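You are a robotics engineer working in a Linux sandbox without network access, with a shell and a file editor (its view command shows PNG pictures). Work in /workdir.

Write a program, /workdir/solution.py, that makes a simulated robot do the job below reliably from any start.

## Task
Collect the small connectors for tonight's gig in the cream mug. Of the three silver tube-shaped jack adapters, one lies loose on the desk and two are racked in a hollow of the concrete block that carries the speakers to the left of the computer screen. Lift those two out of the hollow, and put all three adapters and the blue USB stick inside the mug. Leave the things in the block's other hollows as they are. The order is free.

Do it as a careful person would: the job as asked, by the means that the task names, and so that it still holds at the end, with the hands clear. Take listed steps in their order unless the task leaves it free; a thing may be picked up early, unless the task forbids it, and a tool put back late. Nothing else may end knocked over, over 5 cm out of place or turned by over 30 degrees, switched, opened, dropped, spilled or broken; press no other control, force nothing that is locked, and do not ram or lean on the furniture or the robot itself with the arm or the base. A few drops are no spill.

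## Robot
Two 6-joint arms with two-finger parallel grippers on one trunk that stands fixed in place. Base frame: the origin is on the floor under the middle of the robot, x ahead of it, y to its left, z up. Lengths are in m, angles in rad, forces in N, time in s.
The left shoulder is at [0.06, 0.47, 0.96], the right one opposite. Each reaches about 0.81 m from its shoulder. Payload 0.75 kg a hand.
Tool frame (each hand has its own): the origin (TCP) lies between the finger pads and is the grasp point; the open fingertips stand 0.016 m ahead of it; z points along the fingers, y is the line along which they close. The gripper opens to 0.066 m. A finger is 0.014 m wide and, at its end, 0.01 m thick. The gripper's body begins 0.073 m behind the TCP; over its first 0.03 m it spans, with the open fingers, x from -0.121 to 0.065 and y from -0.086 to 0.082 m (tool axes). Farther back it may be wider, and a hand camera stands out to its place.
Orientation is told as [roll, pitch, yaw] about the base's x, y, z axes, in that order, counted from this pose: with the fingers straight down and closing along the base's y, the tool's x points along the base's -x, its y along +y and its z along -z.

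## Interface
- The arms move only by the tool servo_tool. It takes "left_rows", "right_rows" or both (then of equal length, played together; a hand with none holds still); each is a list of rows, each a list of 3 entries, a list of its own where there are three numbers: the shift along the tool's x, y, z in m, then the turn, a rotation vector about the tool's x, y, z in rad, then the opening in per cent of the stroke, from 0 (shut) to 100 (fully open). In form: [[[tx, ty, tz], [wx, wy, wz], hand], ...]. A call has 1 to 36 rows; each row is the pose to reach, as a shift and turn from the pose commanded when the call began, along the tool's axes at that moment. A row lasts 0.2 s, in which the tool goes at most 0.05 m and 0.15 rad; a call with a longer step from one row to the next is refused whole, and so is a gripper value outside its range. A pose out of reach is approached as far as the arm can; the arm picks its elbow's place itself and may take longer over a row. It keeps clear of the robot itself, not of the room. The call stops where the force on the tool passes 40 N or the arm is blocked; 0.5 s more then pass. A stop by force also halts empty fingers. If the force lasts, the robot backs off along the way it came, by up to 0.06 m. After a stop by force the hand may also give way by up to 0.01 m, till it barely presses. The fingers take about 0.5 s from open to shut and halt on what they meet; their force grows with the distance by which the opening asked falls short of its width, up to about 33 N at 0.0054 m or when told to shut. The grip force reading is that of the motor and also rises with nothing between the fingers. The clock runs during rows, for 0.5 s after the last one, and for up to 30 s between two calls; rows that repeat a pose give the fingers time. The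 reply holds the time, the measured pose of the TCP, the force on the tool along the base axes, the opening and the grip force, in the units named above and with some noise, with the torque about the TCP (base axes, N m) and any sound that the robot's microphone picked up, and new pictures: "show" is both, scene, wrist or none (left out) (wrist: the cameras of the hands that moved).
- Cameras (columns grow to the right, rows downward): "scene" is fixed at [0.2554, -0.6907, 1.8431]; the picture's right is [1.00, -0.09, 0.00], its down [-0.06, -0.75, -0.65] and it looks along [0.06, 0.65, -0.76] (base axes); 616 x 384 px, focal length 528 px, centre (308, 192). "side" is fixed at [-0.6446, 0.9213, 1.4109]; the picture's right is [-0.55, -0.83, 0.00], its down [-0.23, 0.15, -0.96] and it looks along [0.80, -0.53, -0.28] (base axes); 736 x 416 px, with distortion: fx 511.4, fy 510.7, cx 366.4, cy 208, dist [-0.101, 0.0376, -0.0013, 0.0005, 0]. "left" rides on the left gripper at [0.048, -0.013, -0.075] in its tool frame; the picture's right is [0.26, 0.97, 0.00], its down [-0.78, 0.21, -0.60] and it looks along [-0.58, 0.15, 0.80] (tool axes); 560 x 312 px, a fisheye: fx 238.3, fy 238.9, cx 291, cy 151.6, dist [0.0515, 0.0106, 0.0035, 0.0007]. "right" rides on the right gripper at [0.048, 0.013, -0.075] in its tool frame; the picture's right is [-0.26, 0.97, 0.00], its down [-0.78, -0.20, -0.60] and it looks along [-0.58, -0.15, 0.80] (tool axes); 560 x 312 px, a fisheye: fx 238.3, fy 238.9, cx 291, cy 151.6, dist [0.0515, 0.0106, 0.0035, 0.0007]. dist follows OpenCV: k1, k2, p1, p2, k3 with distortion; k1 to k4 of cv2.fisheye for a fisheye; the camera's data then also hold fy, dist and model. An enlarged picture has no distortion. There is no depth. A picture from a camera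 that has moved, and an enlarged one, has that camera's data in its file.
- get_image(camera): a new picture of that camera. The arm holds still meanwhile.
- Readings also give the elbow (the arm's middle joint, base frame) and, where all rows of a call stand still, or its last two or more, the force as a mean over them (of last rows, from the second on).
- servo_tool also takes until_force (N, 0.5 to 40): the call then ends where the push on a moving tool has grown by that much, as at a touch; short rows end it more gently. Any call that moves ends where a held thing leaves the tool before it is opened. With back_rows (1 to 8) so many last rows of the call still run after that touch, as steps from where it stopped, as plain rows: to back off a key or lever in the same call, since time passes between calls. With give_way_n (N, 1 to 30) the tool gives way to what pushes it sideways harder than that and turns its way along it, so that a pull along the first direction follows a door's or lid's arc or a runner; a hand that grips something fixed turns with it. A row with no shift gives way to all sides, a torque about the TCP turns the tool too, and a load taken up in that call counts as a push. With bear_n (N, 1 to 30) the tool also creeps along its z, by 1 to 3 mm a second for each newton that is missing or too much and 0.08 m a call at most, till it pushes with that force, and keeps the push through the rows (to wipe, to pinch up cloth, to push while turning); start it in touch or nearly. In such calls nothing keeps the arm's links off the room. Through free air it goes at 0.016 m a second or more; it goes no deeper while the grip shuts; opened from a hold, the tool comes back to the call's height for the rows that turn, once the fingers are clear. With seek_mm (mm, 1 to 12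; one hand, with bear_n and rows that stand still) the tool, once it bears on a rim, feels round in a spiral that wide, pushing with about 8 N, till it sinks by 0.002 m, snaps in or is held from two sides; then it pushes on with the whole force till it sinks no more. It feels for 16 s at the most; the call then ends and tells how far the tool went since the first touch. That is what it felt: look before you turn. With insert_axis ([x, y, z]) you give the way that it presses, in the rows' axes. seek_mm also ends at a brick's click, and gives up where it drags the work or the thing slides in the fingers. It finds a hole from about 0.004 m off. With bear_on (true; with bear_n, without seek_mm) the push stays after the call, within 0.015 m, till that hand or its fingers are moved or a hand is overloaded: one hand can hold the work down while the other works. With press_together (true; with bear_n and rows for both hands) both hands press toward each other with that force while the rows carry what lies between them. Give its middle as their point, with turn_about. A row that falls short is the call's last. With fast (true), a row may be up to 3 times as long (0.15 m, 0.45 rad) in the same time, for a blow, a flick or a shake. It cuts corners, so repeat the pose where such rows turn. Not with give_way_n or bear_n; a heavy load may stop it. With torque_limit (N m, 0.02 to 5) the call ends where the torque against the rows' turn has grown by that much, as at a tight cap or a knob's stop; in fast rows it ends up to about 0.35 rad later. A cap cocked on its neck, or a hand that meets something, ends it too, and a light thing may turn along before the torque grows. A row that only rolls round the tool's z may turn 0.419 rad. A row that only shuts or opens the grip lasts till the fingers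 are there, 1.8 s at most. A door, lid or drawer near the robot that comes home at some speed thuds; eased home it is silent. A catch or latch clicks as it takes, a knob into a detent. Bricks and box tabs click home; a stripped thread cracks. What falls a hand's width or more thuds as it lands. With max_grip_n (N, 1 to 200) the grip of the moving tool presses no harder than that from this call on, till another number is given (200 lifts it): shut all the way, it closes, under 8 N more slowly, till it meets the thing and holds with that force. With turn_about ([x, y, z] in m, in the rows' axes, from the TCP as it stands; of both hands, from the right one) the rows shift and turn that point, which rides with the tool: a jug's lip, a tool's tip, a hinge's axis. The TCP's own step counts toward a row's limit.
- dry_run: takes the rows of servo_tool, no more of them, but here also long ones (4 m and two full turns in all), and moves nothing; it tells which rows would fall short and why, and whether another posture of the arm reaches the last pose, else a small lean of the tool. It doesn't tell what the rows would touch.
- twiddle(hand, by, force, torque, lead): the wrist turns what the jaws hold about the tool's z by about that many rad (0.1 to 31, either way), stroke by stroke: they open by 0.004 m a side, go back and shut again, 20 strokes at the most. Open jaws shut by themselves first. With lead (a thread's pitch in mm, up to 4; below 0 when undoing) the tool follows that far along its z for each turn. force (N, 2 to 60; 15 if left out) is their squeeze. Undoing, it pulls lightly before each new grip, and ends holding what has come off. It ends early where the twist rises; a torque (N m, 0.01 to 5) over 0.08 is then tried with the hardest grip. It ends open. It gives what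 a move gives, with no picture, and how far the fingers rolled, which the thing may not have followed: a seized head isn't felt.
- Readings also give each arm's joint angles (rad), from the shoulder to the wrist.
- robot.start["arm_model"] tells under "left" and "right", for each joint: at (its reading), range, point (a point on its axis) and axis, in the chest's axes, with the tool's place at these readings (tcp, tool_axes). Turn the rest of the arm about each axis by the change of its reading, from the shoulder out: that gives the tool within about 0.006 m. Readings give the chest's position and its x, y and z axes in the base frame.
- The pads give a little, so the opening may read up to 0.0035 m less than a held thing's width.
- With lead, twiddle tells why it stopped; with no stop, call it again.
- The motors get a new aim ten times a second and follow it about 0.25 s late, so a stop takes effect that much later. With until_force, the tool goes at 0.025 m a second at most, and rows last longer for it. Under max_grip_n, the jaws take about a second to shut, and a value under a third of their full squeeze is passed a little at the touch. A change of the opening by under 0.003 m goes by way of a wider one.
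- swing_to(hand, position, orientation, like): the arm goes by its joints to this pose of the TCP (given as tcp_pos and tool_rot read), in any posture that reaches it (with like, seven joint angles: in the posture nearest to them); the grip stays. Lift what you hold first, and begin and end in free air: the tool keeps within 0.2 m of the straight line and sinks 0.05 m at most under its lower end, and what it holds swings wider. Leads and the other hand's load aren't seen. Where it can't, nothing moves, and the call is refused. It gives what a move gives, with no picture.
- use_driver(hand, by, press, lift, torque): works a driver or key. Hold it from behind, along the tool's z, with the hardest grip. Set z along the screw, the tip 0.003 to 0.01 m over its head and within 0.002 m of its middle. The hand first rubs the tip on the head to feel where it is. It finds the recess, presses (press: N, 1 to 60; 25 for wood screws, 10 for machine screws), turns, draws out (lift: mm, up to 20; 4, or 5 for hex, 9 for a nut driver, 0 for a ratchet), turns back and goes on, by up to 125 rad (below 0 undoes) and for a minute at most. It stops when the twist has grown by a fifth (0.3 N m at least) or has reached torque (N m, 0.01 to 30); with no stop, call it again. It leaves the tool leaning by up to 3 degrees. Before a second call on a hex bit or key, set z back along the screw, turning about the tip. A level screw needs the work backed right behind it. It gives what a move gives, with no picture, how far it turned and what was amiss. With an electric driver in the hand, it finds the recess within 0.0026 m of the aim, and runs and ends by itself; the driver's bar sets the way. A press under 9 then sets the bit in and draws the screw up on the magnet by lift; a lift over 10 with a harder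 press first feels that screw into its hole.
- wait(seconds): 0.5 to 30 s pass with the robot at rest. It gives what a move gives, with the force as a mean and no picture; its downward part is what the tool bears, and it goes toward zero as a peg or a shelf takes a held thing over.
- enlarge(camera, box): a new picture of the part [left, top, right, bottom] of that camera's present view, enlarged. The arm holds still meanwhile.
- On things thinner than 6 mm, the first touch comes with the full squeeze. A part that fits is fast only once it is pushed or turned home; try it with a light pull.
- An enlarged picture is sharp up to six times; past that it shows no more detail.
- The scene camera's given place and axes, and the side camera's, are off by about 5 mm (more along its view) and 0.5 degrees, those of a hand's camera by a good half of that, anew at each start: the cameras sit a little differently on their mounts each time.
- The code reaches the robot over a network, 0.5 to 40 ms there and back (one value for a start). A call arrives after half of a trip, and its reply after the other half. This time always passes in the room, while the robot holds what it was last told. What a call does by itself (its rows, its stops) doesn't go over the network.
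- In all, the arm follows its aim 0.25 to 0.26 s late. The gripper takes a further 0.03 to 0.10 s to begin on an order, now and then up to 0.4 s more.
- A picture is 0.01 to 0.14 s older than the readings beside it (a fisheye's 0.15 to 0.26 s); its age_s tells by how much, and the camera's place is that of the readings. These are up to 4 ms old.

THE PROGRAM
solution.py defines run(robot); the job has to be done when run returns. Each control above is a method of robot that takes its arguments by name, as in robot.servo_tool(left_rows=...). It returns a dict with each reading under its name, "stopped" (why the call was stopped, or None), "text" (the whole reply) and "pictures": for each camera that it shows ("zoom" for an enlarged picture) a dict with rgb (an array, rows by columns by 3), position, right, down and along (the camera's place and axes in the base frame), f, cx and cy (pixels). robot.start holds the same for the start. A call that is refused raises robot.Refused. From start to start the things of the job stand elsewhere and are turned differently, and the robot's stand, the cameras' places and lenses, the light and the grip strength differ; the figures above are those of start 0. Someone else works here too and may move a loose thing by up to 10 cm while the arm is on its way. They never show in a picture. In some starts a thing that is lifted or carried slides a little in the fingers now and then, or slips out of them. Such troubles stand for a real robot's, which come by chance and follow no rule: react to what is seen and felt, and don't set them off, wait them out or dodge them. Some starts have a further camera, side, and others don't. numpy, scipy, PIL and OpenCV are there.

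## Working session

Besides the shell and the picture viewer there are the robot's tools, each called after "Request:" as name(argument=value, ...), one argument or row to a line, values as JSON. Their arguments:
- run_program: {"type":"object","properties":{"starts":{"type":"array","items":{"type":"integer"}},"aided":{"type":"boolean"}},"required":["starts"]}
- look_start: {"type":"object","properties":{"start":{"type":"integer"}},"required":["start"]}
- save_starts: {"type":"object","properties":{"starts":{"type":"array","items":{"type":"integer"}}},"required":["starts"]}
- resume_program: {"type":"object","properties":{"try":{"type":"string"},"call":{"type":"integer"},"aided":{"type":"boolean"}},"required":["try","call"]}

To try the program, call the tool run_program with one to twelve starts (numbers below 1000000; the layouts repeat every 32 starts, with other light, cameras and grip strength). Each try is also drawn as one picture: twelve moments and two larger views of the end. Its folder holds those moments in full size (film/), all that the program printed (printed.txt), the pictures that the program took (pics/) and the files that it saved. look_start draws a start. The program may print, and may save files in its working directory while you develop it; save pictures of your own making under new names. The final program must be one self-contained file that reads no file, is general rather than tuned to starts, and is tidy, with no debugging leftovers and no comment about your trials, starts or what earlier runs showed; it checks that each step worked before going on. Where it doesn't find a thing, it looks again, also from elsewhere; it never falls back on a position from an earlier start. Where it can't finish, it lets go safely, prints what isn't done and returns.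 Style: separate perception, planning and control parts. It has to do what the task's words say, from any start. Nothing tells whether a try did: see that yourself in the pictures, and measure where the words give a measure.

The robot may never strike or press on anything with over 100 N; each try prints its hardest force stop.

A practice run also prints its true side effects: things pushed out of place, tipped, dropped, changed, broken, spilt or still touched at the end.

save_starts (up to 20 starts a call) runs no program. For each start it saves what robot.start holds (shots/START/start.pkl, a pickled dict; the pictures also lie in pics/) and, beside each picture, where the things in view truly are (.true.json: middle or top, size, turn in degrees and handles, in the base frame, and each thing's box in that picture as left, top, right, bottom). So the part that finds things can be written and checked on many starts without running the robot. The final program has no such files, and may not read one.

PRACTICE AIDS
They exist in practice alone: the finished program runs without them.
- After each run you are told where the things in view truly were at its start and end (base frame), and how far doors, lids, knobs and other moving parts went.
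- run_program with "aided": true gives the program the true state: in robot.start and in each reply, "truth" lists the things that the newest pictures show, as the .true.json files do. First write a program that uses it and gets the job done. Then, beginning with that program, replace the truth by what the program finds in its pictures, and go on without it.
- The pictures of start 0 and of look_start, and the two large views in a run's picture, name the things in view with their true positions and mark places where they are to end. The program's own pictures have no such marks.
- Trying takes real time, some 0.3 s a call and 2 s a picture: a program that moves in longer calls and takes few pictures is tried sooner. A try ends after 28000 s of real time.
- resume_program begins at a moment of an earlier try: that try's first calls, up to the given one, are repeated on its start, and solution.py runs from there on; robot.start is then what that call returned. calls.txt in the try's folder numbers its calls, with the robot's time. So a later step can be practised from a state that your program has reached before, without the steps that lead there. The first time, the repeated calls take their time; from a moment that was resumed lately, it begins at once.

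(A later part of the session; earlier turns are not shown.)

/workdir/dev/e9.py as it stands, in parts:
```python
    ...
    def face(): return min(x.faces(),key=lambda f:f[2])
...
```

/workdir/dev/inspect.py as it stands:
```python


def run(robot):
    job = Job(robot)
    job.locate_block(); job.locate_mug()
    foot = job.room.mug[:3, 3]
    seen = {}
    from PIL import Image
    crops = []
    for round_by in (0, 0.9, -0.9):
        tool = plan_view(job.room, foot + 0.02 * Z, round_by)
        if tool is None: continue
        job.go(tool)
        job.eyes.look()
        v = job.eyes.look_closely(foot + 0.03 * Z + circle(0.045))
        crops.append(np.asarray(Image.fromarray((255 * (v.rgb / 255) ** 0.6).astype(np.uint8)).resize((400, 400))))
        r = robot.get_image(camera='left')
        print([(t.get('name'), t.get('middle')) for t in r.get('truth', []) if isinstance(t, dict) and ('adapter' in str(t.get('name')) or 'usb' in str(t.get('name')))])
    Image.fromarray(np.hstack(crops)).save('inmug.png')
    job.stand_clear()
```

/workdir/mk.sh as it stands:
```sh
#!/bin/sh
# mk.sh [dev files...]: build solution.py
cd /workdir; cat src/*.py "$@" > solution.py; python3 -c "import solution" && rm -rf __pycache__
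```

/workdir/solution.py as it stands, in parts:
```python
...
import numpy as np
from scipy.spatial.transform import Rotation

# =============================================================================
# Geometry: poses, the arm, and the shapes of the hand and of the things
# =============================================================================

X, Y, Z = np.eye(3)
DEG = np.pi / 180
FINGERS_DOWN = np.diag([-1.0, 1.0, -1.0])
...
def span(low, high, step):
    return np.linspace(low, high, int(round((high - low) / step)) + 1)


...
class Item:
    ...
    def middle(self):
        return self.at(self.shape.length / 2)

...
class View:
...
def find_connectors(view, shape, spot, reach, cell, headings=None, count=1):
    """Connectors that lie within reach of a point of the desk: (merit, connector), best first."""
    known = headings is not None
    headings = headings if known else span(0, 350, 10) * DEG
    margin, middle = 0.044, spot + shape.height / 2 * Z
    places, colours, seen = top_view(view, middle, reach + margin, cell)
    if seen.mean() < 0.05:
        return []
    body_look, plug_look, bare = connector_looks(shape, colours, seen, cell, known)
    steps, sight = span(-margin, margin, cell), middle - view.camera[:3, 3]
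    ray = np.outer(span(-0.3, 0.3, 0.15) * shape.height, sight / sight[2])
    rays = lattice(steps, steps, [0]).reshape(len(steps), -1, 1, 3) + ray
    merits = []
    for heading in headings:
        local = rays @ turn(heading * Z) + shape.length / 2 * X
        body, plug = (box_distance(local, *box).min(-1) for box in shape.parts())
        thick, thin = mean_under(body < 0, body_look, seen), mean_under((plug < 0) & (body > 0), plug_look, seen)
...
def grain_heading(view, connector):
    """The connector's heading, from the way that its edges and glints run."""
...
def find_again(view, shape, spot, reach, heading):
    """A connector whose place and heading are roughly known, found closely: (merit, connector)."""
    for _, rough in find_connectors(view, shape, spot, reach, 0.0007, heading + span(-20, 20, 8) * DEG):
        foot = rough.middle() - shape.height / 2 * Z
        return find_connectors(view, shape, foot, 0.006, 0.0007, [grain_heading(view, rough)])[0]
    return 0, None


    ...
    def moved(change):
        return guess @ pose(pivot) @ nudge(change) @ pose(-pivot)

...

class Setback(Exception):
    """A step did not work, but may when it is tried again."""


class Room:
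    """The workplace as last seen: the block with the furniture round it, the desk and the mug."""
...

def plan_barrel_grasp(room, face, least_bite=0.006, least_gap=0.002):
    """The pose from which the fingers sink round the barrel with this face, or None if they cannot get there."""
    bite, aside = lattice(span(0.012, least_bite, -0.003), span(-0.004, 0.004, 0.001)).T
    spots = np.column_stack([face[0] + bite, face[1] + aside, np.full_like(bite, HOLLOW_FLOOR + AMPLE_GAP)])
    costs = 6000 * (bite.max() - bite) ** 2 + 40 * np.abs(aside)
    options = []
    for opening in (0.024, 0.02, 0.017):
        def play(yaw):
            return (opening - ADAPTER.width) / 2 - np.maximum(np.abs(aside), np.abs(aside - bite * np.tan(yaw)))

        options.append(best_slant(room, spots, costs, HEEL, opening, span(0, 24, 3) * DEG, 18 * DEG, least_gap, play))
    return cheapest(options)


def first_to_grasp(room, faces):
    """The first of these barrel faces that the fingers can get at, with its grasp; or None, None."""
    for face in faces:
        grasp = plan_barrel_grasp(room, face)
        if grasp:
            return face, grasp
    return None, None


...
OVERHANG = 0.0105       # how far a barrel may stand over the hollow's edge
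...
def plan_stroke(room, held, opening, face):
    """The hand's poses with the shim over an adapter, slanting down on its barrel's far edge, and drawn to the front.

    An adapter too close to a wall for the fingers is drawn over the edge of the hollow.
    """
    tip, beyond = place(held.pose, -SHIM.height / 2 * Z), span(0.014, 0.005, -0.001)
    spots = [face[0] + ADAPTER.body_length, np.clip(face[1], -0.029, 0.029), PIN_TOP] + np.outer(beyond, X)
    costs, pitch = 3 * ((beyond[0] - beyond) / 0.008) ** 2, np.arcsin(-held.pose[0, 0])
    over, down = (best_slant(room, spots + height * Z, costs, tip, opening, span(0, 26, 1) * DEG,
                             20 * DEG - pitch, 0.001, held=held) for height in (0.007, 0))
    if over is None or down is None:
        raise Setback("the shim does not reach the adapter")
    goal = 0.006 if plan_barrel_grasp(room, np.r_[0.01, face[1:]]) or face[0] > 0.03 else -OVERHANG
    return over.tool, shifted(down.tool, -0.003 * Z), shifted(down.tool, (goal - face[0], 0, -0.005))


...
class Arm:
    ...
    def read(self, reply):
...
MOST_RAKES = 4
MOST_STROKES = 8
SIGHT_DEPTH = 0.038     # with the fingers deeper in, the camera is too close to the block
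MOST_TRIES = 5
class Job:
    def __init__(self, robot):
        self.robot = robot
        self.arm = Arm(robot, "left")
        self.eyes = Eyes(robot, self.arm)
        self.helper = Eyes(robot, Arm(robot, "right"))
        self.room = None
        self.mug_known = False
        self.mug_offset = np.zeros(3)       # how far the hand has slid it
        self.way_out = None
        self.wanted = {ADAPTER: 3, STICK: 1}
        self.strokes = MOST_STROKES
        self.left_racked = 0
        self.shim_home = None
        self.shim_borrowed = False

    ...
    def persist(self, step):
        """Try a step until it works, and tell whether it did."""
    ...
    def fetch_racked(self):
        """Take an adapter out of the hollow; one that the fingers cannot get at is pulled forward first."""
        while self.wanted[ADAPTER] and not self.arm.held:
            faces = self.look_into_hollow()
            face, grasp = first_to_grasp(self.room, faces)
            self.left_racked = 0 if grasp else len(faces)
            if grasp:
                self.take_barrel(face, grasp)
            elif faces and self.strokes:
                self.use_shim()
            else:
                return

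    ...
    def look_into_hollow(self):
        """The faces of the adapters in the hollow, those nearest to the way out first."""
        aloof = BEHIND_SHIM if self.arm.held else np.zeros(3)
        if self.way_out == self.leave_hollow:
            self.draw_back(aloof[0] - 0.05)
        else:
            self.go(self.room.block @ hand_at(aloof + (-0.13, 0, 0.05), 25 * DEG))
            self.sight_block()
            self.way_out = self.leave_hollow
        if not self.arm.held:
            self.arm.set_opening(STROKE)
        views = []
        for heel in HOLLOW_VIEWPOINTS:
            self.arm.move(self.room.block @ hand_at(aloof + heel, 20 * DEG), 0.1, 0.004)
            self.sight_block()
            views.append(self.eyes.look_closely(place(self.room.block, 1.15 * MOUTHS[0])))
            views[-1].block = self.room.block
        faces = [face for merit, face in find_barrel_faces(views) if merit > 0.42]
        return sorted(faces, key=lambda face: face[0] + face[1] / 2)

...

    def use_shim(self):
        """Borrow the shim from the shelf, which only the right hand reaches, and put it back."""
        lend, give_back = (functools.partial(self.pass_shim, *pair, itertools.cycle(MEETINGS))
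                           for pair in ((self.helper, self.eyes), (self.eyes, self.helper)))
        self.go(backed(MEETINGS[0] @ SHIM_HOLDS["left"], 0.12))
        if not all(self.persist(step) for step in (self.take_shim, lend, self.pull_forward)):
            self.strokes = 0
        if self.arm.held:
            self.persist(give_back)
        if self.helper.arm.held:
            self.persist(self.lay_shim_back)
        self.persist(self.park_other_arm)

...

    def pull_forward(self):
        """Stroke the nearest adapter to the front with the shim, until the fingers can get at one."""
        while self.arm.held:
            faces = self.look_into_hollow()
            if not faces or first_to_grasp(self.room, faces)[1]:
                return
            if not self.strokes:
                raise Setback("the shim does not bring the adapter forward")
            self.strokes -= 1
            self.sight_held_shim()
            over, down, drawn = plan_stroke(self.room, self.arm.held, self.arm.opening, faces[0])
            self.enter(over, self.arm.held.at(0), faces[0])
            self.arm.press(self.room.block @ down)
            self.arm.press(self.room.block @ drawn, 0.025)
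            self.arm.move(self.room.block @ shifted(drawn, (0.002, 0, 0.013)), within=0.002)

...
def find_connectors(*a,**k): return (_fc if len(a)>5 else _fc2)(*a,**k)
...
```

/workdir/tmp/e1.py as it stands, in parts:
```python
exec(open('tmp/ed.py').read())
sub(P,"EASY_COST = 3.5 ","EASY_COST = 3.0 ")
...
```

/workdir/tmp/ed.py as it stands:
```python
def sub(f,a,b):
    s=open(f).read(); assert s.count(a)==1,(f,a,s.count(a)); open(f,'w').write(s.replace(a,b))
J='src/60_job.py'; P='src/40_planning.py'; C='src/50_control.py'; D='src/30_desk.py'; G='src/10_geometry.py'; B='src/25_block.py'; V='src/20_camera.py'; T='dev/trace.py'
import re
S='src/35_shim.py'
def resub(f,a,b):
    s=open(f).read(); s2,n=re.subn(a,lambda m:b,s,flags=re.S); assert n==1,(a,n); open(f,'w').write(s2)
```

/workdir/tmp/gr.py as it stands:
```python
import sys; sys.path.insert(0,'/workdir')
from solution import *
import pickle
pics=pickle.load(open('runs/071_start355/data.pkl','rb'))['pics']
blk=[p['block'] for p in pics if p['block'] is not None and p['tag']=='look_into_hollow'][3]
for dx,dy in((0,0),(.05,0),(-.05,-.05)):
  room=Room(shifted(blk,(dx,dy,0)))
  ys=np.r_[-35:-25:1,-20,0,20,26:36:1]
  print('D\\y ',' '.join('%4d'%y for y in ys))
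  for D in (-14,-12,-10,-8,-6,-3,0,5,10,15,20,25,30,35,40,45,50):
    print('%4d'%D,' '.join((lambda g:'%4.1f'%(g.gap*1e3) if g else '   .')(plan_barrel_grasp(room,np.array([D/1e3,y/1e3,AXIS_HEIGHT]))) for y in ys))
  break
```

```bash
cd /workdir && ./mk.sh && time python3 tmp/gr.py; rm -rf __pycache__; python3 - <<'EOF'
import glob,re,numpy as np
T={0:[],1:[]};G={0:[],1:[]}
for f in sorted(glob.glob('/workdir/runs/0[5-7]*/trace.txt')):
    shim=0
    for l in open(f):
        if 'pull_forward' in l: shim=1
        if 'lay_shim_back' in l or 'pass_shim' in l: shim=0
        if 'find_barrel_faces' in l:
            for m,p in re.findall(r'(\d\.\d\d)\[([^\]]*)\]',l):
                (T if float(m)>.42 else G)[shim].append((float(m),f.split('/')[-2][4:],p))
for s in (0,1):
    print('shim',s,len(T[s]),'true low',sorted(T[s])[:6],'\n ghosts high',sorted(G[s])[-6:])
EOF
```

```text
D\y   -35  -34  -33  -32  -31  -30  -29  -28  -27  -26  -20    0   20   26   27   28   29   30   31   32   33   34   35
 -14  4.1  4.1  4.1  4.1  4.1  4.1  4.1  4.1  4.1  4.1  4.1  5.8  4.1  4.1  4.1  4.1  4.1  4.1  4.1  4.1  4.1  4.1  4.1
 -12  5.0  5.0  5.0  5.0  5.0  5.0  5.0  5.0  5.0  5.0  5.0  3.0  5.0  5.0  5.0  5.0  5.0  5.0  5.0  5.0  5.0  5.0  5.0
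 -10  3.3  3.3  3.3  3.3  3.3  3.3  3.3  3.3  3.3  3.3  3.3  3.0  3.3  3.3  3.3  3.3  3.3  3.3  3.3  3.3  3.3  3.3  3.3
  -8  3.8  3.8  3.8  3.8  3.8  3.8  3.8  3.8  3.8  3.8  2.5  3.0  2.5  3.8  3.8  3.8  3.8  3.8  3.8  3.8  3.8  3.8  3.8
  -6  3.0  3.0  3.0  3.0  3.0  3.0  3.0  3.0  3.0  3.0  2.5  3.0  2.5  3.0  3.0  3.0  3.0  3.0  3.0  3.0  3.0  3.0  3.0
  -3  3.0  3.0  3.0  3.0  3.0  3.0  3.0  3.0  3.0  3.0  2.5  3.0  2.5  3.0  3.0  3.0  3.0  3.0  3.0  3.0  3.0  3.0  3.0
   0    .    .    .    .    .    .  2.2  2.5  3.0  3.0  2.5  3.0  2.5  3.0  3.0  2.5  2.2    .    .    .    .    .    .
   5    .    .    .    .    .    .    .    .    .    .  2.5  3.0  2.5    .    .    .    .    .    .    .    .    .    .
  10    .    .    .    .    .    .    .    .    .    .  2.5  3.0  2.5    .    .    .    .    .    .    .    .    .    .
  15    .    .    .    .    .    .    .    .    .    .  2.5  3.0  2.5    .    .    .    .    .    .    .    .    .    .
  20    .    .    .    .    .    .    .    .    .    .  2.5  3.0  2.5    .    .    .    .    .    .    .    .    .    .
  25    .    .    .    .    .    .    .    .    .    .  2.5  3.0  2.5    .    .    .    .    .    .    .    .    .    .
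  30    .    .    .    .    .    .    .    .    .    .    .  3.0    .    .    .    .    .    .    .    .    .    .    .
  35    .    .    .    .    .    .    .    .    .    .    .  3.0    .    .    .    .    .    .    .    .    .    .    .
  40    .    .    .    .    .    .    .    .    .    .    .  2.9    .    .    .    .    .    .    .    .    .    .    .
  45    .    .    .    .    .    .    .    .    .    .    .    .    .    .    .    .    .    .    .    .    .    .    .
  50    .    .    .    .    .    .    .    .    .    .    .    .    .    .    .    .    .    .    .    .    .    .    .
shim 0 192 true low [(0.54, 'start312', '32.   6.8  5.9'), (0.57, 'start296', '  6.9 -19.5   6.5'), (0.6, 'start213', ' -5.5 -32.8   6.7'), (0.6, 'start217', ' 64.9 -31.7   6.6'), (0.6, 'start357', '  5.7 -19.1   6.6'), (0.61, 'start327', ' 3.  20.2  5.8')] 
 ghosts high [(0.33, 'start355', '132.2  -6.9   7. '), (0.34, 'start233', ' 52.  -21.1   7. '), (0.34, 'start300', '115.3  12.4   6. '), (0.34, 'start321', '95.2  0.2  7. '), (0.35, 'start304', ' 71.6 -14.4   6. '), (0.35, 'start315', '54.9 26.4  7. ')]
shim 1 33 true low [(0.43, 'start300', '82.5 -1.2  5.7'), (0.46, 'start300', '106.4   0.7   6.1'), (0.47, 'start318', '49.7  2.2  5.3'), (0.49, 'start315', '54.9 31.5  5.9'), (0.52, 'start217', ' 17.9 -33.5   6.3'), (0.53, 'start315', '-9.5 28.8  7. ')] 
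 ghosts high [(0.28, 'start318', '39.   2.7  6.5'), (0.29, 'start0', '28.9 20.5  5.9'), (0.29, 'start321', '43.   2.3  5.9'), (0.31, 'start1', ' 31.8 -17.8   6.9'), (0.31, 'start226', '62.7  3.1  5.8'), (0.31, 'start321', '118.2   3.8   6.5')]
real	2m39.466s
user	2m38.181s
sys	0m0.142s
```

```bash
cd /workdir && ls -d runs/*start300; cat runs/*start300/printed.txt; grep -h "find_barrel_faces\|plan_stroke\|pull_forward\|take_barrel\|lay_shim\|EXC" runs/*start300/trace.txt | sed 's/ m\[.*//' | cut -c1-260; sed -i 's/ys=np.r_.*/ys=np.r_[20:26:1]/; s/for D in (.*)/for D in (2,5,10,20,25,30)/' tmp/gr.py; python3 tmp/gr.py; rm -rf __pycache__
```

```text
runs/065_start300
Setback: the fingers did not get the jack adapter
A jack adapter is in the mug.
A jack adapter is in the mug.
A jack adapter is in the mug.
A USB stick is in the mug.
All four connectors are in the mug.
calls 491 pics 132 cpu 111
42   find_barrel_faces p16 0.73[ 3.2 19.6  6.7] 0.71[  5.5 -19.6   6.6] 0.31[121.7 -11.1   6. ] j[ 692  283 1000] y-58 t90
42 take_barrel
61 EXC in grip Setback('the fingers did not get the jack adapter')
79   find_barrel_faces p26 0.73[92.5 -1.4  5.7] 0.72[ 0.7 19.7  6.3] 0.29[91.1 -6.2  5.9] j[ 692  283 1000] y-58 t90
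79 take_barrel
123   find_barrel_faces p38 0.73[91.9 -1.5  5.5] 0.29[82.1 -7.6  5.9] 0.27[89.8  6.7  6. ] j[443 -50 813] y-128 t90
226 pull_forward
238   find_barrel_faces p63 0.43[82.5 -1.2  5.7] 0.24[110.5  -1.7   6.9] 0.23[50.5 -4.3  6.5] j[443 -50 813] y-128 t90
239   plan_stroke p64 [('h0 d5 l0', array([114.8,  -1.2,  18.1]), 'slope 10.1'), ('h0 d8 l0', array([114.9,  -1.2,   8.1]), 'slope 13.1'), ('h0 d8 l0', array([38.3, -1.2,  6.1]), 'slope 13.1')] 1.0s
274   find_barrel_faces p76 0.46[106.4   0.7   6.1] 0.20[82.   0.5  6.9] 0.17[105.4   9.5   5.9] j[443 -50 813] y-128 t90
275   plan_stroke p77 [('h0 d1 l0', array([138.7,   0.7,  18.1]), 'slope 9.6'), ('h0 d3 l0', array([138.7,   0.7,   8.1]), 'slope 11.6'), ('h0 d3 l0', array([38.3,  0.7,  6.1]), 'slope 11.6')] 1.0s
310   find_barrel_faces p88 0.63[18.4 -2.8  6.9] 0.27[53.1  1.2  6. ] 0.21[122.5   0.2   7. ] j[443 -50 813] y-128 t90
328 lay_shim_back
358   find_barrel_faces p101 0.73[17.6 -2.6  6.2] 0.34[115.3  12.4   6. ] 0.31[87.7 -4.8  6.1] j[443 -50 813] y-128 t90
358 take_barrel
401   find_barrel_faces p113 0.24[105.2  -1.9   6.9] 0.22[110.1   5.4   7.1] 0.22[ 96.5 -16.1   6.9] j[444 -52 813] y-129 t90
D\y    20   21   22   23   24   25
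   2  2.5  2.0    .    .    .    .
   5  2.5  2.0    .    .    .    .
  10  2.5  2.0    .    .    .    .
  20  2.5  2.0    .    .    .    .
  25  2.5    .    .    .    .    .
  30    .    .    .    .    .    .
```

```bash
cd /workdir && python3 - <<'EOF'
exec(open('tmp/ed.py').read())
# Setback moves to the top, so that perception can raise it too
sub(P,'''class Setback(Exception):
    """A step did not work, but may when it is tried again."""


''','')
sub(G,'''from scipy.spatial.transform import Rotation

''','''from scipy.spatial.transform import Rotation


class Setback(Exception):
    """A step did not work, but may when it is tried again."""


''')
sub(D,'''    if seen.mean() < 0.05:
        return []
''','''    if seen.mean() < 0.05:
        raise Setback("that part of the desk is out of the camera's sight")
''')
sub(D,'''    for _, rough in find_connectors(view, shape, spot, reach, 0.0007, heading + span(-20, 20, 8) * DEG):
        foot = rough.middle() - shape.height / 2 * Z
        return find_connectors(view, shape, foot, 0.006, 0.0007, [grain_heading(view, rough)])[0]
    return 0, None
''','''    _, rough = find_connectors(view, shape, spot, reach, 0.0007, heading + span(-20, 20, 8) * DEG)[0]
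    foot = rough.middle() - shape.height / 2 * Z
    return find_connectors(view, shape, foot, 0.006, 0.0007, [grain_heading(view, rough)])[0]
''')
sub(P,'def plan_barrel_grasp(room, face, least_bite=0.006, least_gap=0.002):','def plan_barrel_grasp(room, face):')
sub(P,'span(0.012, least_bite, -0.003)','span(0.012, 0.006, -0.003)')
sub(P,'18 * DEG, least_gap, play))','18 * DEG, 0.002, play))')
sub(P,'''def first_to_grasp(room, faces):''','''def is_handy(room, face):
    """Whether the fingers can get at a barrel face even if it lies a little deeper and nearer to the wall."""
    return plan_barrel_grasp(room, face + (0.002, np.copysign(0.001, face[1]), 0)) is not None


def first_to_grasp(room, faces):''')
sub(P,'goal = 0.006 if plan_barrel_grasp(room, np.r_[0.01, face[1:]]) or face[0] > 0.03 else -OVERHANG','goal = 0.006 if face[0] > 0.03 or is_handy(room, np.r_[0.01, face[1:]]) else -OVERHANG')
sub(J,'''MOST_STROKES = 8
''','''MOST_LOANS = 3
MOST_STROKES = 5
VAGUENESS = np.array([0.018, 0.003, 0.003])     # of a deep barrel face that is seen from behind the shim
''')
sub(J,'''        self.strokes = MOST_STROKES
        self.left_racked = 0
''','''        self.left_racked = 0
        self.loans = MOST_LOANS             # how often the shim may still be borrowed
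''')
sub(J,'''            elif faces and self.strokes:
                self.use_shim()
''','''            elif faces and self.loans:
                self.use_shim(faces[0])
''')
sub(J,'if merit > 0.42]','if merit > (0.36 if self.arm.held else 0.42)]')
sub(J,'''    def use_shim(self):
        """Borrow the shim from the shelf, which only the right hand reaches, and put it back."""
''','''    def use_shim(self, face):
        """Borrow the shim from the shelf, which only the right hand reaches, for one adapter; then put it back."""
''')
sub(J,'''        if not all(self.persist(step) for step in (self.take_shim, lend, self.pull_forward)):
            self.strokes = 0
''','''        if self.persist(self.take_shim) and self.persist(lend):
            self.loans -= 1
            self.persist(lambda: self.pull_forward(face))
        else:
            self.loans = 0
''')
sub(J,'''    def pull_forward(self):
        """Stroke the nearest adapter to the front with the shim, until the fingers can get at one."""
        while self.arm.held:
            faces = self.look_into_hollow()
            if not faces or first_to_grasp(self.room, faces)[1]:
                return
            if not self.strokes:
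                raise Setback("the shim does not bring the adapter forward")
            self.strokes -= 1
''','''    def pull_forward(self, known):
        """Stroke the nearest adapter to the front with the shim, until the fingers can get at one.

        The shim keeps the camera farther off, so the first stroke goes by the known face, unless that has moved.
        """
        if not self.arm.held:
            return
        for stroke in range(MOST_STROKES):
            faces = self.look_into_hollow()
            if stroke == 0 and (not faces or (np.abs(faces[0] - known) < VAGUENESS).all()):
                faces = [known]
            if not faces or any(is_handy(self.room, face) for face in faces):
                return
''')
EOF
./mk.sh && awk 'length>120' solution.py; grep -n "strokes" src/*.py dev/*.py | head; cat dev/mklabs.py; python3 - <<'EOF'
import glob,re,numpy as np
L=[];R=[]
for f in sorted(glob.glob('/workdir/runs/0[5-7]*/trace.txt')):
    for l in open(f):
        if 'find_barrel_faces' in l:
            for m,p in re.findall(r'(\d\.\d\d)\[([^\]]*)\]',l):
                p=[float(x) for x in p.split()]
                if float(m)>.5 and p[0]<10 and 15<abs(p[1])<25: (L if p[1]>0 else R).append(p[1])
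for a in L,R: print(len(a),np.mean(a),np.std(a),min(a),max(a))
EOF
```

```text
dev/sol020.py:1240:        self.strokes = list(HOOK_STROKES)
dev/sol020.py:1356:                    if self.strokes and not plan_barrel_grasp(self.room, face, 0.006)]
dev/sol020.py:1445:        over, down, drawn = plan_hook_stroke(self.room, held, self.arm.opening, face, *self.strokes.pop(0))
# mklabs.py : builds solution.py that restores the state at one of several resume points (matched by time) and does the rest of the job
import sys,os
exec(open('/workdir/dev/tr.py').read())
L=lambda a:None if a is None else np.round(a,6).tolist()
states={}
for spec in sys.argv[1:]:
    run,call,left,*held=spec.split(':'); R=Run(run); call=int(call)
    p=[p for p in R.pics if p['call']<=call and p.get('side','left')=='left'][-1]
    q=[p for p in R.pics if p['call']>call][0]
    r=[r for n,r in R.log[:call] if 'left_tcp_pos' in r][-1]
    states[spec]=dict(tcp=list(r['left_tcp_pos']),mount=L(p['mount']),block=L(p['block']),mug=L(p['mug']),left=int(left),held=L(q['held'][1]) if held else None)
    print(spec,R.dir,r['time'],states[spec]['tcp'])
s=f'''
STATES={states}
def run(robot):
    global SPY,JOB
    SPY=Spy(robot); JOB=job=Job(SPY)
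    name,s=min(STATES.items(),key=lambda kv:np.linalg.norm(np.subtract(kv[1]['tcp'],robot.start['left_tcp_pos']))); print(name)
    job.eyes.mount=np.array(s['mount']); job.room=Room(np.array(s['block']))
    job.room.mug=np.array(s['mug']); job.mug_known=True; job.wanted[ADAPTER]=s['left']
    if s['held']: job.arm.held=Item(ADAPTER,np.array(s['held'])); job.arm.grip=0.0; job.way_out=job.leave_hollow
    try:
        job.collect(); job.persist(job.stand_clear); job.report()
    finally:
        open('trace.txt','w').write('\\n'.join(LOG)+'\\n'); pickle.dump(dict(pics=SPY.pics,log=SPY.log),open('data.pkl','wb'))
'''
open('/workdir/tmp/labrun.py','w').write(s)
os.system(f'/workdir/mk.sh dev/trace.py tmp/labrun.py')
103 19.523300970873787 0.19518668360154132 19.0 20.3
59 -19.53559322033898 0.158127509012754 -20.0 -18.8
```

```bash
cd /workdir; grep -n "fetch_racked" runs/065_start300/trace.txt runs/068_start315/trace.txt runs/068_start327/trace.txt; head -12 dev/tr.py
```

```text
runs/065_start300/trace.txt:12:30 fetch_racked
runs/065_start300/trace.txt:20:65 fetch_racked
runs/065_start300/trace.txt:35:111 fetch_racked
runs/065_start300/trace.txt:117:389 fetch_racked
runs/068_start315/trace.txt:11:30 fetch_racked
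runs/068_start315/trace.txt:26:70 fetch_racked
runs/068_start315/trace.txt:101:318 fetch_racked
runs/068_start327/trace.txt:11:28 fetch_racked
runs/068_start327/trace.txt:25:82 fetch_racked
runs/068_start327/trace.txt:105:358 fetch_racked
exec(open('/workdir/dev/load.py').read())
SHAPES={True:STICK,False:ADAPTER,**{x.name:x for x in(STICK,ADAPTER,SHIM)}}
class Run:
    def __init__(s,run):
        s.dir=sorted(glob.glob(f'/workdir/runs/{run}*'))[0]; d=pickle.load(open(s.dir+'/data.pkl','rb')); s.pics=d['pics']; s.log=d['log']
    def __getitem__(s,i):
        p=s.pics[i]; h=p['held'] and Item(SHAPES[p['held'][0]],p['held'][1])
        v=View(dict(p,rgb=cv2.imdecode(p['rgb'],1)),p['hand'],p['opening'],p['mount'],h); v.p=p; v.block=p['block']; v.mug=p['mug']; return v
    def calls(s,a,b,frame=np.eye(4),point=HEEL,side='left'):
        for i in range(a,b+1):
            n,r=s.log[i-1]
            if 'left_tcp_pos' not in r: continue
```

```bash
cd /workdir && python3 dev/mklabs.py 065_start300:111:2 068_start315:70:2
```

```text
Traceback (most recent call last):
  File "/workdir/dev/mklabs.py", line 3, in <module>
    exec(open('/workdir/dev/tr.py').read())
    ~~~~^^^^^^^^^^^^^^^^^^^^^^^^^^^^^^^^^^^
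  File "<string>", line 1, in <module>
  File "<string>", line 3, in <module>
  File "/workdir/src/10_geometry.py", line 18, in <module>
    from scipy.spatial.transform import Rotation
    from ._kdtree import *
    from ._ckdtree import cKDTree, cKDTreeNode  # type: ignore[import-not-found]
    ^^^^^^^^^^^^^^^^^^^^^^^^^^^^^^^^^^^^^^^^^^
  File "scipy/spatial/_ckdtree.pyx", line 11, in init scipy.spatial._ckdtree
    from ._base import *
    from ._sputils import (asmatrix, check_reshape_kwargs, check_shape,
                           get_sum_dtype, isdense, isscalarlike, _todata,
                           matrix, validateaxis, getdtype, is_pydata_spmatrix)
    from scipy._lib._util import np_long, np_ulong
    from scipy._lib._array_api import (Array, array_namespace, is_lazy_array,
                                       is_numpy, is_marray, xp_result_device,
                                       xp_size, xp_result_type)
    from scipy._lib.array_api_compat import (
    ...<11 lines>...
    )
    from numpy import *  # noqa: F403  # pyright: ignore[reportWildcardImportFromLibrary]
    ^^^^^^^^^^^^^^^^^^^
    from . import core, extras
    inner.__doc__ = doc_note(np.inner.__doc__,
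                    ~~~~~~~~^^^^^^^^^^^^^^^^^^
                             "Masked values are replaced by 0.")
                             ^^^^^^^^^^^^^^^^^^^^^^^^^^^^^^^^^^^
    notesplit = re.split(r'\n\s*?Notes\n\s*?-----', inspect.cleandoc(initialdoc))
                                                    ^^^^^^^^^^^^^^^^
AttributeError: module 'inspect' has no attribute 'cleandoc' (consider renaming '/workdir/dev/inspect.py' since it has the same name as the standard library module named 'inspect' and prevents importing that standard library module)
```

Request:
resume_program(
  try="065_start300",
  call=111,
  aided=true,
)

```text
start 300: the program ran to its end; ended at 1886 s after 909 calls; force stops 0; side effects: none; picture: runs/072_start300/film.png
truly, at the start (base frame, m): jack adapter middle [0.692, 0.283, 1.0], turned -58.0 degrees; mug middle [0.456, -0.052, 0.847], turned -32.0 degrees; jack adapter middle [0.714, 0.25, 1.0], turned -60.0 degrees; jack adapter middle [0.524, 0.13, 0.806], turned -90.0 degrees; usb stick middle [0.596, 0.07, 0.804], turned -90.0 degrees; ctrl key middle [0.49, -0.289, 0.807], slid to -0.0 (shut 0.0, open 0.002); fn key middle [0.489, -0.313, 0.807], slid to -0.0 (shut 0.0, open 0.002); shift key middle [0.508, -0.299, 0.809], slid to -0.0 (shut 0.0, open 0.002); alt key middle [0.489, -0.336, 0.807], slid to -0.0 (shut 0.0, open 0.002); caps key middle [0.526, -0.295, 0.81], slid to -0.0 (shut 0.0, open 0.002); z key middle [0.507, -0.329, 0.809], slid to -0.0 (shut 0.0, open 0.002); a key middle [0.525, -0.321, 0.81], slid to -0.0 (shut 0.0, open 0.002); piano a 2 key middle [0.442, -0.167, 0.73], turned to -0.0 degrees (shut 0.0, open 3.0); tab key middle [0.544, -0.293, 0.812], slid to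 -0.0 (shut 0.0, open 0.002); piano b 2 key middle [0.441, -0.19, 0.73], turned to -0.0 degrees (shut 0.0, open 3.0); piano g 2 key middle [0.442, -0.142, 0.73], turned to -0.0 degrees (shut 0.0, open 3.0)
truly, at the end (base frame, m): jack adapter middle [0.418, -0.03, 0.831], turned -124.0 degrees; mug middle [0.456, -0.052, 0.847], turned -32.0 degrees; jack adapter middle [0.834, 0.333, 1.0], turned -71.0 degrees; jack adapter middle [0.434, -0.059, 0.829], turned 49.0 degrees; usb stick middle [0.451, -0.035, 0.811], turned 45.0 degrees; recorder new button middle [0.61, 0.296, 0.875], slid to -0.0 (shut 0.0, open 0.002); recorder power button middle [0.606, 0.314, 0.875], slid to -0.0 (shut 0.0, open 0.002); recorder check button middle [0.614, 0.278, 0.875], slid to -0.0 (shut 0.0, open 0.002); recorder play button middle [0.618, 0.26, 0.875], slid to -0.0 (shut 0.0, open 0.002); recorder record button middle [0.622, 0.242, 0.875], slid to -0.0 (shut 0.0, open 0.002); portable recorder middle [0.638, 0.283, 0.848], turned -78.0 degrees; pocket tuner middle [0.761, 0.176, 1.013], turned -59.0 degrees; left key middle [0.483, -0.561, 0.807], slid to -0.0 (shut 0.0, open 0.002); ctrl key middle [0.484, -0.529, 0.807], slid to -0.0 (shut 0.0, open 0.002); right key middle [0.482, -0.599, 0.807], slid to -0.0 (shut 0.0, open 0.002); menu key middle [0.484, -0.499, 0.807], slid to -0.0 (shut 0.0, open 0.002)
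truly, parts that move: ctrl key slides from 0 (shut) to 2 (open) mm: -0 at the start, -0 to -0 on the way, -0 at the end; fn key slides from 0 (shut) to 2 (open) mm: -0 at the start, -0 to -0 on the way, -0 at the end; shift key slides from 0 (shut) to 2 (open) mm: -0 at the start, -0 to -0 on the way, -0 at the end; alt key slides from 0 (shut) to 2 (open) mm: -0 at the start, -0 to -0 on the way, -0 at the end; caps key slides from 0 (shut) to 2 (open) mm: -0 at the start, -0 to -0 on the way, -0 at the end; z key slides from 0 (shut) to 2 (open) mm: -0 at the start, -0 to -0 on the way, -0 at the end; a key slides from 0 (shut) to 2 (open) mm: -0 at the start, -0 to -0 on the way, -0 at the end; piano a 2 key turns from 0 (shut) to 3 (open) degrees: -0 at the start, -0 to -0 on the way, -0 at the end
Setback: the shim is not where it was
Setback: a pose is out of reach
A jack adapter is in the mug.
A USB stick is in the mug.
Not seen to go into the mug: 2 x jack adapter.
Still in the hollow, out of the fingers' reach: 1 x jack adapter.
```

Request:
resume_program(
  try="068_start315",
  call=70,
  aided=true,
)

```text
start 315: the program ran to its end; ended at 1117 s after 513 calls; force stops 0; side effects: none; picture: runs/073_start315/film.png
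truly, at the start (base frame, m): jack adapter middle [0.642, 0.333, 1.0], turned -58.0 degrees; mug middle [0.447, 0.015, 0.847], turned 107.0 degrees; jack adapter middle [0.664, 0.3, 1.0], turned -60.0 degrees; jack adapter middle [0.474, 0.18, 0.806], turned -90.0 degrees; usb stick middle [0.546, 0.12, 0.804], turned -90.0 degrees; ctrl key middle [0.44, -0.239, 0.807], slid to -0.0 (shut 0.0, open 0.002); fn key middle [0.439, -0.263, 0.807], slid to -0.0 (shut 0.0, open 0.002); shift key middle [0.458, -0.249, 0.809], slid to -0.0 (shut 0.0, open 0.002); alt key middle [0.439, -0.286, 0.807], slid to -0.0 (shut 0.0, open 0.002); caps key middle [0.476, -0.245, 0.81], slid to -0.0 (shut 0.0, open 0.002); z key middle [0.457, -0.279, 0.809], slid to -0.0 (shut 0.0, open 0.002); a key middle [0.475, -0.271, 0.81], slid to -0.0 (shut 0.0, open 0.002); tab key middle [0.494, -0.243, 0.812], slid to -0.0 (shut 0.0, open 0.002); piano b 2 key middle [0.391, -0.141, 0.73], turned to -0.0 degrees (shut 0.0, open 3.0); piano a 2 key middle [0.392, -0.117, 0.73], turned to -0.0 degrees (shut 0.0, open 3.0); x key middle [0.456, -0.298, 0.809], slid to -0.0 (shut 0.0, open 0.002)
truly, at the end (base frame, m): jack adapter middle [0.463, -0.008, 0.812], turned 129.0 degrees; mug middle [0.447, 0.015, 0.847], turned 107.0 degrees; jack adapter middle [0.428, 0.0, 0.832], turned -160.0 degrees; jack adapter middle [0.464, -0.001, 0.817], turned 37.0 degrees; usb stick middle [0.443, -0.002, 0.839], turned -99.0 degrees; recorder record button middle [0.572, 0.292, 0.875], slid to -0.0 (shut 0.0, open 0.002); recorder play button middle [0.568, 0.31, 0.875], slid to -0.0 (shut 0.0, open 0.002); recorder check button middle [0.564, 0.328, 0.875], slid to -0.0 (shut 0.0, open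 0.002); recorder new button middle [0.56, 0.346, 0.875], slid to -0.0 (shut 0.0, open 0.002); recorder power button middle [0.556, 0.364, 0.875], slid to -0.0 (shut 0.0, open 0.002); portable recorder middle [0.588, 0.333, 0.848], turned -78.0 degrees; pocket tuner middle [0.711, 0.226, 1.013], turned -59.0 degrees; right key middle [0.432, -0.549, 0.807], slid to -0.0 (shut 0.0, open 0.002); pad 0 key middle [0.431, -0.581, 0.807], slid to -0.0 (shut 0.0, open 0.002); down key middle [0.432, -0.53, 0.807], slid to -0.0 (shut 0.0, open 0.002); left key middle [0.433, -0.511, 0.807], slid to -0.0 (shut 0.0, open 0.002)
truly, parts that move: ctrl key slides from 0 (shut) to 2 (open) mm: -0 at the start, -0 to -0 on the way, -0 at the end; fn key slides from 0 (shut) to 2 (open) mm: -0 at the start, -0 to -0 on the way, -0 at the end; shift key slides from 0 (shut) to 2 (open) mm: -0 at the start, -0 to -0 on the way, -0 at the end; alt key slides from 0 (shut) to 2 (open) mm: -0 at the start, -0 to -0 on the way, -0 at the end; caps key slides from 0 (shut) to 2 (open) mm: -0 at the start, -0 to -0 on the way, -0 at the end; z key slides from 0 (shut) to 2 (open) mm: -0 at the start, -0 to -0 on the way, -0 at the end; a key slides from 0 (shut) to 2 (open) mm: -0 at the start, -0 to -0 on the way, -0 at the end; tab key slides from 0 (shut) to 2 (open) mm: -0 at the start, -0 to -0 on the way, -0 at the end
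A jack adapter is in the mug.
A jack adapter is in the mug.
A USB stick is in the mug.
Not seen to go into the mug: 1 x jack adapter.
```

```bash
cd /workdir && mv dev/inspect.py dev/look_in_mug.py; rm -rf dev/__pycache__; ls runs/072_start300/pics | grep png | tr '\n' ' ' | cut -c1-3500; awk '{print $1,$2,$4}' runs/072_start300/calls.txt | grep -v "servo_tool" | sed -n 35,130p | tr '\n' ';' | cut -c1-2600
```

```text
1003_left.png 1005_left.png 1008_left.png 1009_zoom.png 1011_left.png 1012_zoom.png 1014_left.png 1015_zoom.png 1019_left.png 1022_left.png 1025_left.png 1026_zoom.png 1029_left.png 1032_left.png 1036_left.png 1039_left.png 1042_left.png 1044_left.png 1047_left.png 1048_zoom.png 1050_left.png 1051_zoom.png 1053_left.png 1054_zoom.png 1058_left.png 1061_left.png 1064_left.png 1065_zoom.png 1068_left.png 1071_left.png 1072_zoom.png 1075_left.png 1080_left.png 1084_left.png 144_left.png 145_zoom.png 147_zoom.png 151_left.png 156_left.png 158_left.png 160_left.png 164_left.png 165_zoom.png 167_left.png 168_zoom.png 170_left.png 171_zoom.png 178_right.png 182_right.png 183_zoom.png 205_right.png 206_zoom.png 227_right.png 228_zoom.png 246_right.png 247_zoom.png 251_right.png 252_zoom.png 256_right.png 280_left.png 281_zoom.png 284_left.png 285_zoom.png 287_left.png 288_zoom.png 296_left.png 298_left.png 299_zoom.png 301_left.png 302_zoom.png 304_left.png 305_zoom.png 306_left.png 308_left.png 312_left.png 317_left.png 322_left.png 326_left.png 328_left.png 336_left.png 337_zoom.png 339_left.png 340_zoom.png 342_left.png 343_zoom.png 344_left.png 347_left.png 353_left.png 356_left.png 361_left.png 365_left.png 370_left.png 379_left.png 380_zoom.png 382_left.png 383_zoom.png 385_left.png 386_zoom.png 387_left.png 392_left.png 395_left.png 397_left.png 402_left.png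 404_left.png 409_left.png 417_left.png 418_zoom.png 420_left.png 421_zoom.png 423_left.png 424_zoom.png 425_left.png 429_left.png 432_left.png 437_left.png 439_left.png 443_left.png 450_left.png 451_zoom.png 453_left.png 454_zoom.png 456_left.png 457_zoom.png 458_left.png 463_left.png 466_left.png 470_left.png 474_left.png 490_right.png 491_zoom.png 493_right.png 494_zoom.png 498_right.png 499_zoom.png 527_right.png 528_zoom.png 534_left.png 537_left.png 538_zoom.png 540_left.png 541_zoom.png 543_left.png 544_zoom.png 552_right.png 555_right.png 556_zoom.png 559_right.png 560_zoom.png 564_right.png 586_left.png 587_zoom.png 589_left.png 590_zoom.png 594_left.png 595_zoom.png 605_left.png 607_left.png 608_zoom.png 611_left.png 612_zoom.png 614_left.png 615_zoom.png 616_left.png 619_left.png 623_left.png 627_left.png 632_left.png 644_left.png 645_zoom.png 647_left.png 648_zoom.png 650_left.png 651_zoom.png 660_right.png 661_zoom.png 666_right.png 667_zoom.png 672_right.png 673_zoom.png 704_right.png 705_zoom.png 711_left.png 714_left.png 715_zoom.png 717_left.png 718_zoom.png 720_left.png 721_zoom.png 728_right.png 731_right.png 732_zoom.png 735_right.png 736_zoom.png 739_right.png 761_left.png 762_zoom.png 769_left.png 770_zoom.png 772_left.png 773_zoom.png 775_left.png 776_zoom.png 786_left.png 788_left.png 789_zoom.png 791_left.png 792_zoom.png 794_left.png 795_zoom.png 796_left.png 799_left.png 804_left.png 806_left.png 808_left.png 818_left.png 819_zoom.png 822_left.png 823_zoom.png 825_left.png 826_zoom.png 835_right.png 836_zoom.png 839_right.png 840_zoom.png 842_right.png 843_zoom.png 873_right.png 874_zoom.png 879_left.png 883_left.png 884_zoom.png 886_left.png 887_zoom.png 889_left.png 890_zoom.png 894_left.png 895_zoom.png 897_left.png 903_left.png 905_left.png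 913_left.png 919_left.png 924_left.png 929_left.png 940_left.png 943_left.png 946_left.png 950_left.png 953_left.png 956_left.png 959_left.png 962_left.png 963_zoom.png 966_left.png 970_left.png 972_left.png 981_left.png 986_left.png 991_left.png 
112 199.6 swing_to;113 200.4 swing_to;118 213.2 get_image;119 213.2 enlarge;121 214.6 enlarge;124 221.8 get_image;128 240.0 get_image;130 244.6 get_image;132 249.6 get_image;135 252.9 get_image;136 253.0 enlarge;138 255.2 get_image;139 255.4 enlarge;141 257.1 get_image;142 257.3 enlarge;148 281.8 get_image;151 288.1 get_image;152 288.1 enlarge;172 325.6 get_image;173 325.6 enlarge;192 360.2 get_image;193 360.3 enlarge;210 392.6 get_image;211 392.7 enlarge;214 400.7 get_image;215 400.7 enlarge;219 407.6 get_image;241 446.4 get_image;242 446.4 enlarge;245 452.0 get_image;246 452.0 enlarge;248 454.6 get_image;249 454.6 enlarge;256 471.7 get_image;258 474.0 get_image;259 474.1 enlarge;261 476.3 get_image;262 476.4 enlarge;264 478.2 get_image;265 478.3 enlarge;266 481.2 get_image;268 486.1 get_image;272 491.1 get_image;276 499.4 get_image;281 506.0 get_image;285 512.4 get_image;287 514.1 get_image;294 528.9 get_image;295 529.0 enlarge;297 531.2 get_image;298 531.3 enlarge;300 533.1 get_image;301 533.2 enlarge;302 536.2 get_image;305 543.7 get_image;310 550.4 get_image;313 558.4 get_image;318 564.9 get_image;322 570.0 get_image;327 577.7 get_image;335 595.4 get_image;336 595.5 enlarge;338 597.7 get_image;339 597.8 enlarge;341 599.6 get_image;342 599.7 enlarge;343 602.0 get_image;347 610.6 get_image;350 614.1 get_image;352 620.6 get_image;357 627.1 get_image;359 629.9 get_image;364 636.1 get_image;371 652.1 get_image;372 652.2 enlarge;374 654.5 get_image;375 654.6 enlarge;377 656.4 get_image;378 656.5 enlarge;379 658.9 get_image;383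 668.0 get_image;386 671.4 get_image;390 680.9 get_image;392 682.8 get_image;396 688.8 get_image;403 705.1 get_image;404 705.2 enlarge;406 707.4 get_image;407 707.6 enlarge;409 709.4 get_image;410 709.5 enlarge;411 712.5 get_image;415 721.8 get_image;418 725.2 get_image;422 734.7 get_image;426 739.6 get_image;
```

```bash
cd /workdir && sed -n 74,112p runs/065_start300/trace.txt | sed 's/ j\[.*//' | cut -c1-250
```

```text
238   plan_barrel_grasp p63 None 0.5s
239   sight_held_shim p64 [   9.3    1.   125.3  121.4   -0.2 -132.7]
239   plan_barrel_grasp p64 h0 d18 l0 heel [22.  -1.2  3.8] op 24 gap 3.0 0.4s
239   plan_stroke p64 [('h0 d5 l0', array([114.8,  -1.2,  18.1]), 'slope 10.1'), ('h0 d8 l0', array([114.9,  -1.2,   8.1]), 'slope 13.1'), ('h0 d8 l0', array([38.3, -1.2,  6.1]), 'slope 13.1')] 1.0s
247   steer p66 heel [-120.3   -1.1   30.7] miss [ 0.4 -0.1 -0.5] F [ 3. -3. -1.]
252   steer p68 heel [-33.9  -1.7  31.4] miss [0.3 0.5 0.2] F [-2.  2. -2.]
260   steer p70 heel [ 5.8 -2.7 29.8] miss [-0.3 -0.6 -1.3] F [ 1. -2. -1.]
263 look_into_hollow
274   find_barrel_faces p76 0.46[106.4   0.7   6.1] 0.20[82.   0.5  6.9] 0.17[105.4   9.5   5.9]
274   plan_barrel_grasp p76 None 0.3s
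275   sight_held_shim p77 [  16.9    0.8  124.9  117.4   -0.  -136.4]
275   plan_barrel_grasp p77 h0 d18 l0 heel [22.   0.7  3.8] op 24 gap 3.0 0.4s
275   plan_stroke p77 [('h0 d1 l0', array([138.7,   0.7,  18.1]), 'slope 9.6'), ('h0 d3 l0', array([138.7,   0.7,   8.1]), 'slope 11.6'), ('h0 d3 l0', array([38.3,  0.7,  6.1]), 'slope 11.6')] 1.0s
283   steer p79 heel [-120.8   -1.6   30.9] miss [-0.  -0.8 -0.2] F [ 6. -7. -1.]
292   steer p81 heel [-11.1  -0.4  31.2] miss [-0.8 -0.4  0.1] F [ 2. -0. -1.]
296   steer p82 heel [30.1  0.4 30.7] miss [ 0.1  0.5 -0.4] F [10. -6. -1.]
299 look_into_hollow
310   find_barrel_faces p88 0.63[18.4 -2.8  6.9] 0.27[53.1  1.2  6. ] 0.21[122.5   0.2   7. ]
310   plan_barrel_grasp p88 h0 d18 l0 heel [30.4 -2.8  3.8] op 20 gap 3.0 0.6s
310 pass_shim
318   follow_shim p90 0.89 2.1s
318   sight_shim p90 [ 309.3  -63.5 1075.8] h84.4 p6.8 r0.5 | in hand [-54.1 -26.   69.5   0.1   0.7   5.6]
321   follow_shim p92 0.91 0.5s
321   sight_shim p92 [ 307.7  -65.5 1078.2] h84.9 p6.5 r0.6 | in hand [-25.7  -0.5  20.5  -0.1  -0.1  -0.7]
324   follow_shim p94 0.88 0.4s
324   sight_shim p94 [ 306.   -66.3 1079.3] h84.9 p6.4 r0.9 | in hand [ 1.6 -0.8 -1.1 -0.2 -0.1  0.2]
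326   grip_shim p94 op 16.8
328 lay_shim_back
328   plan_shim_return p94 [ 680.4 -273.7  974.9] h54.2 p0.8 r0.2 0.0s
340   touch_down p94 971.7 F [2. 0. 9.]
345 look_into_hollow
358   find_barrel_faces p101 0.73[17.6 -2.6  6.2] 0.34[115.3  12.4   6. ] 0.31[87.7 -4.8  6.1]
358   plan_barrel_grasp p101 h0 d18 l0 heel [29.6 -2.6  3.8] op 20 gap 3.0 0.5s
358 take_barrel
363   steer p102 heel [-12.8   0.1   9.3] miss [-0.8  0.1 -0.8] F [ 11. -10.  -0.]
371   steer p104 heel [30.1 -2.5 10.6] miss [0.6 0.1 0.5] F [-4.  3. -2.]
373   grip p104 op 11.6 held [   5.7   -0.     1.8   -0.2 -107.5   -0.3]
373 deliver
377   plan_release p104 h-33 d60 l0 mid [ 4.7 -3.1 72.7] 0.7s
```

```bash
cd /workdir && cat > tmp/sheet2.py <<'EOF'
import sys,cv2,numpy as np,glob
run=sys.argv[1]; ids=sys.argv[2].split(); cols=int(sys.argv[3]); w=int(sys.argv[4]); h=int(sys.argv[5])
crop=[int(x) for x in sys.argv[6].split(',')] if len(sys.argv)>6 else None
tiles=[]
for i in ids:
    f=glob.glob(f'/workdir/runs/{run}*/pics/{i}_*.png')[0]; im=cv2.imread(f)
    if crop and 'zoom' not in f: im=im[crop[1]:crop[3],crop[0]:crop[2]]
    im=cv2.resize(im,(w,h),interpolation=cv2.INTER_CUBIC)[::-1,::-1]; im=(255*(im/255.)**.6).astype(np.uint8).copy()
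    cv2.putText(im,i,(3,14),0,.5,(0,255,0),1); tiles.append(im)
tiles+=[tiles[0]*0]*(-len(tiles)%cols)
cv2.imwrite('/workdir/tmp/z.png',np.vstack([np.hstack(tiles[i:i+cols]) for i in range(0,len(tiles),cols)]))
EOF
python3 tmp/sheet2.py 072 "171 305 343 386 424 457 544 651 721 890" 5 300 300
```

```text
(no output)
```

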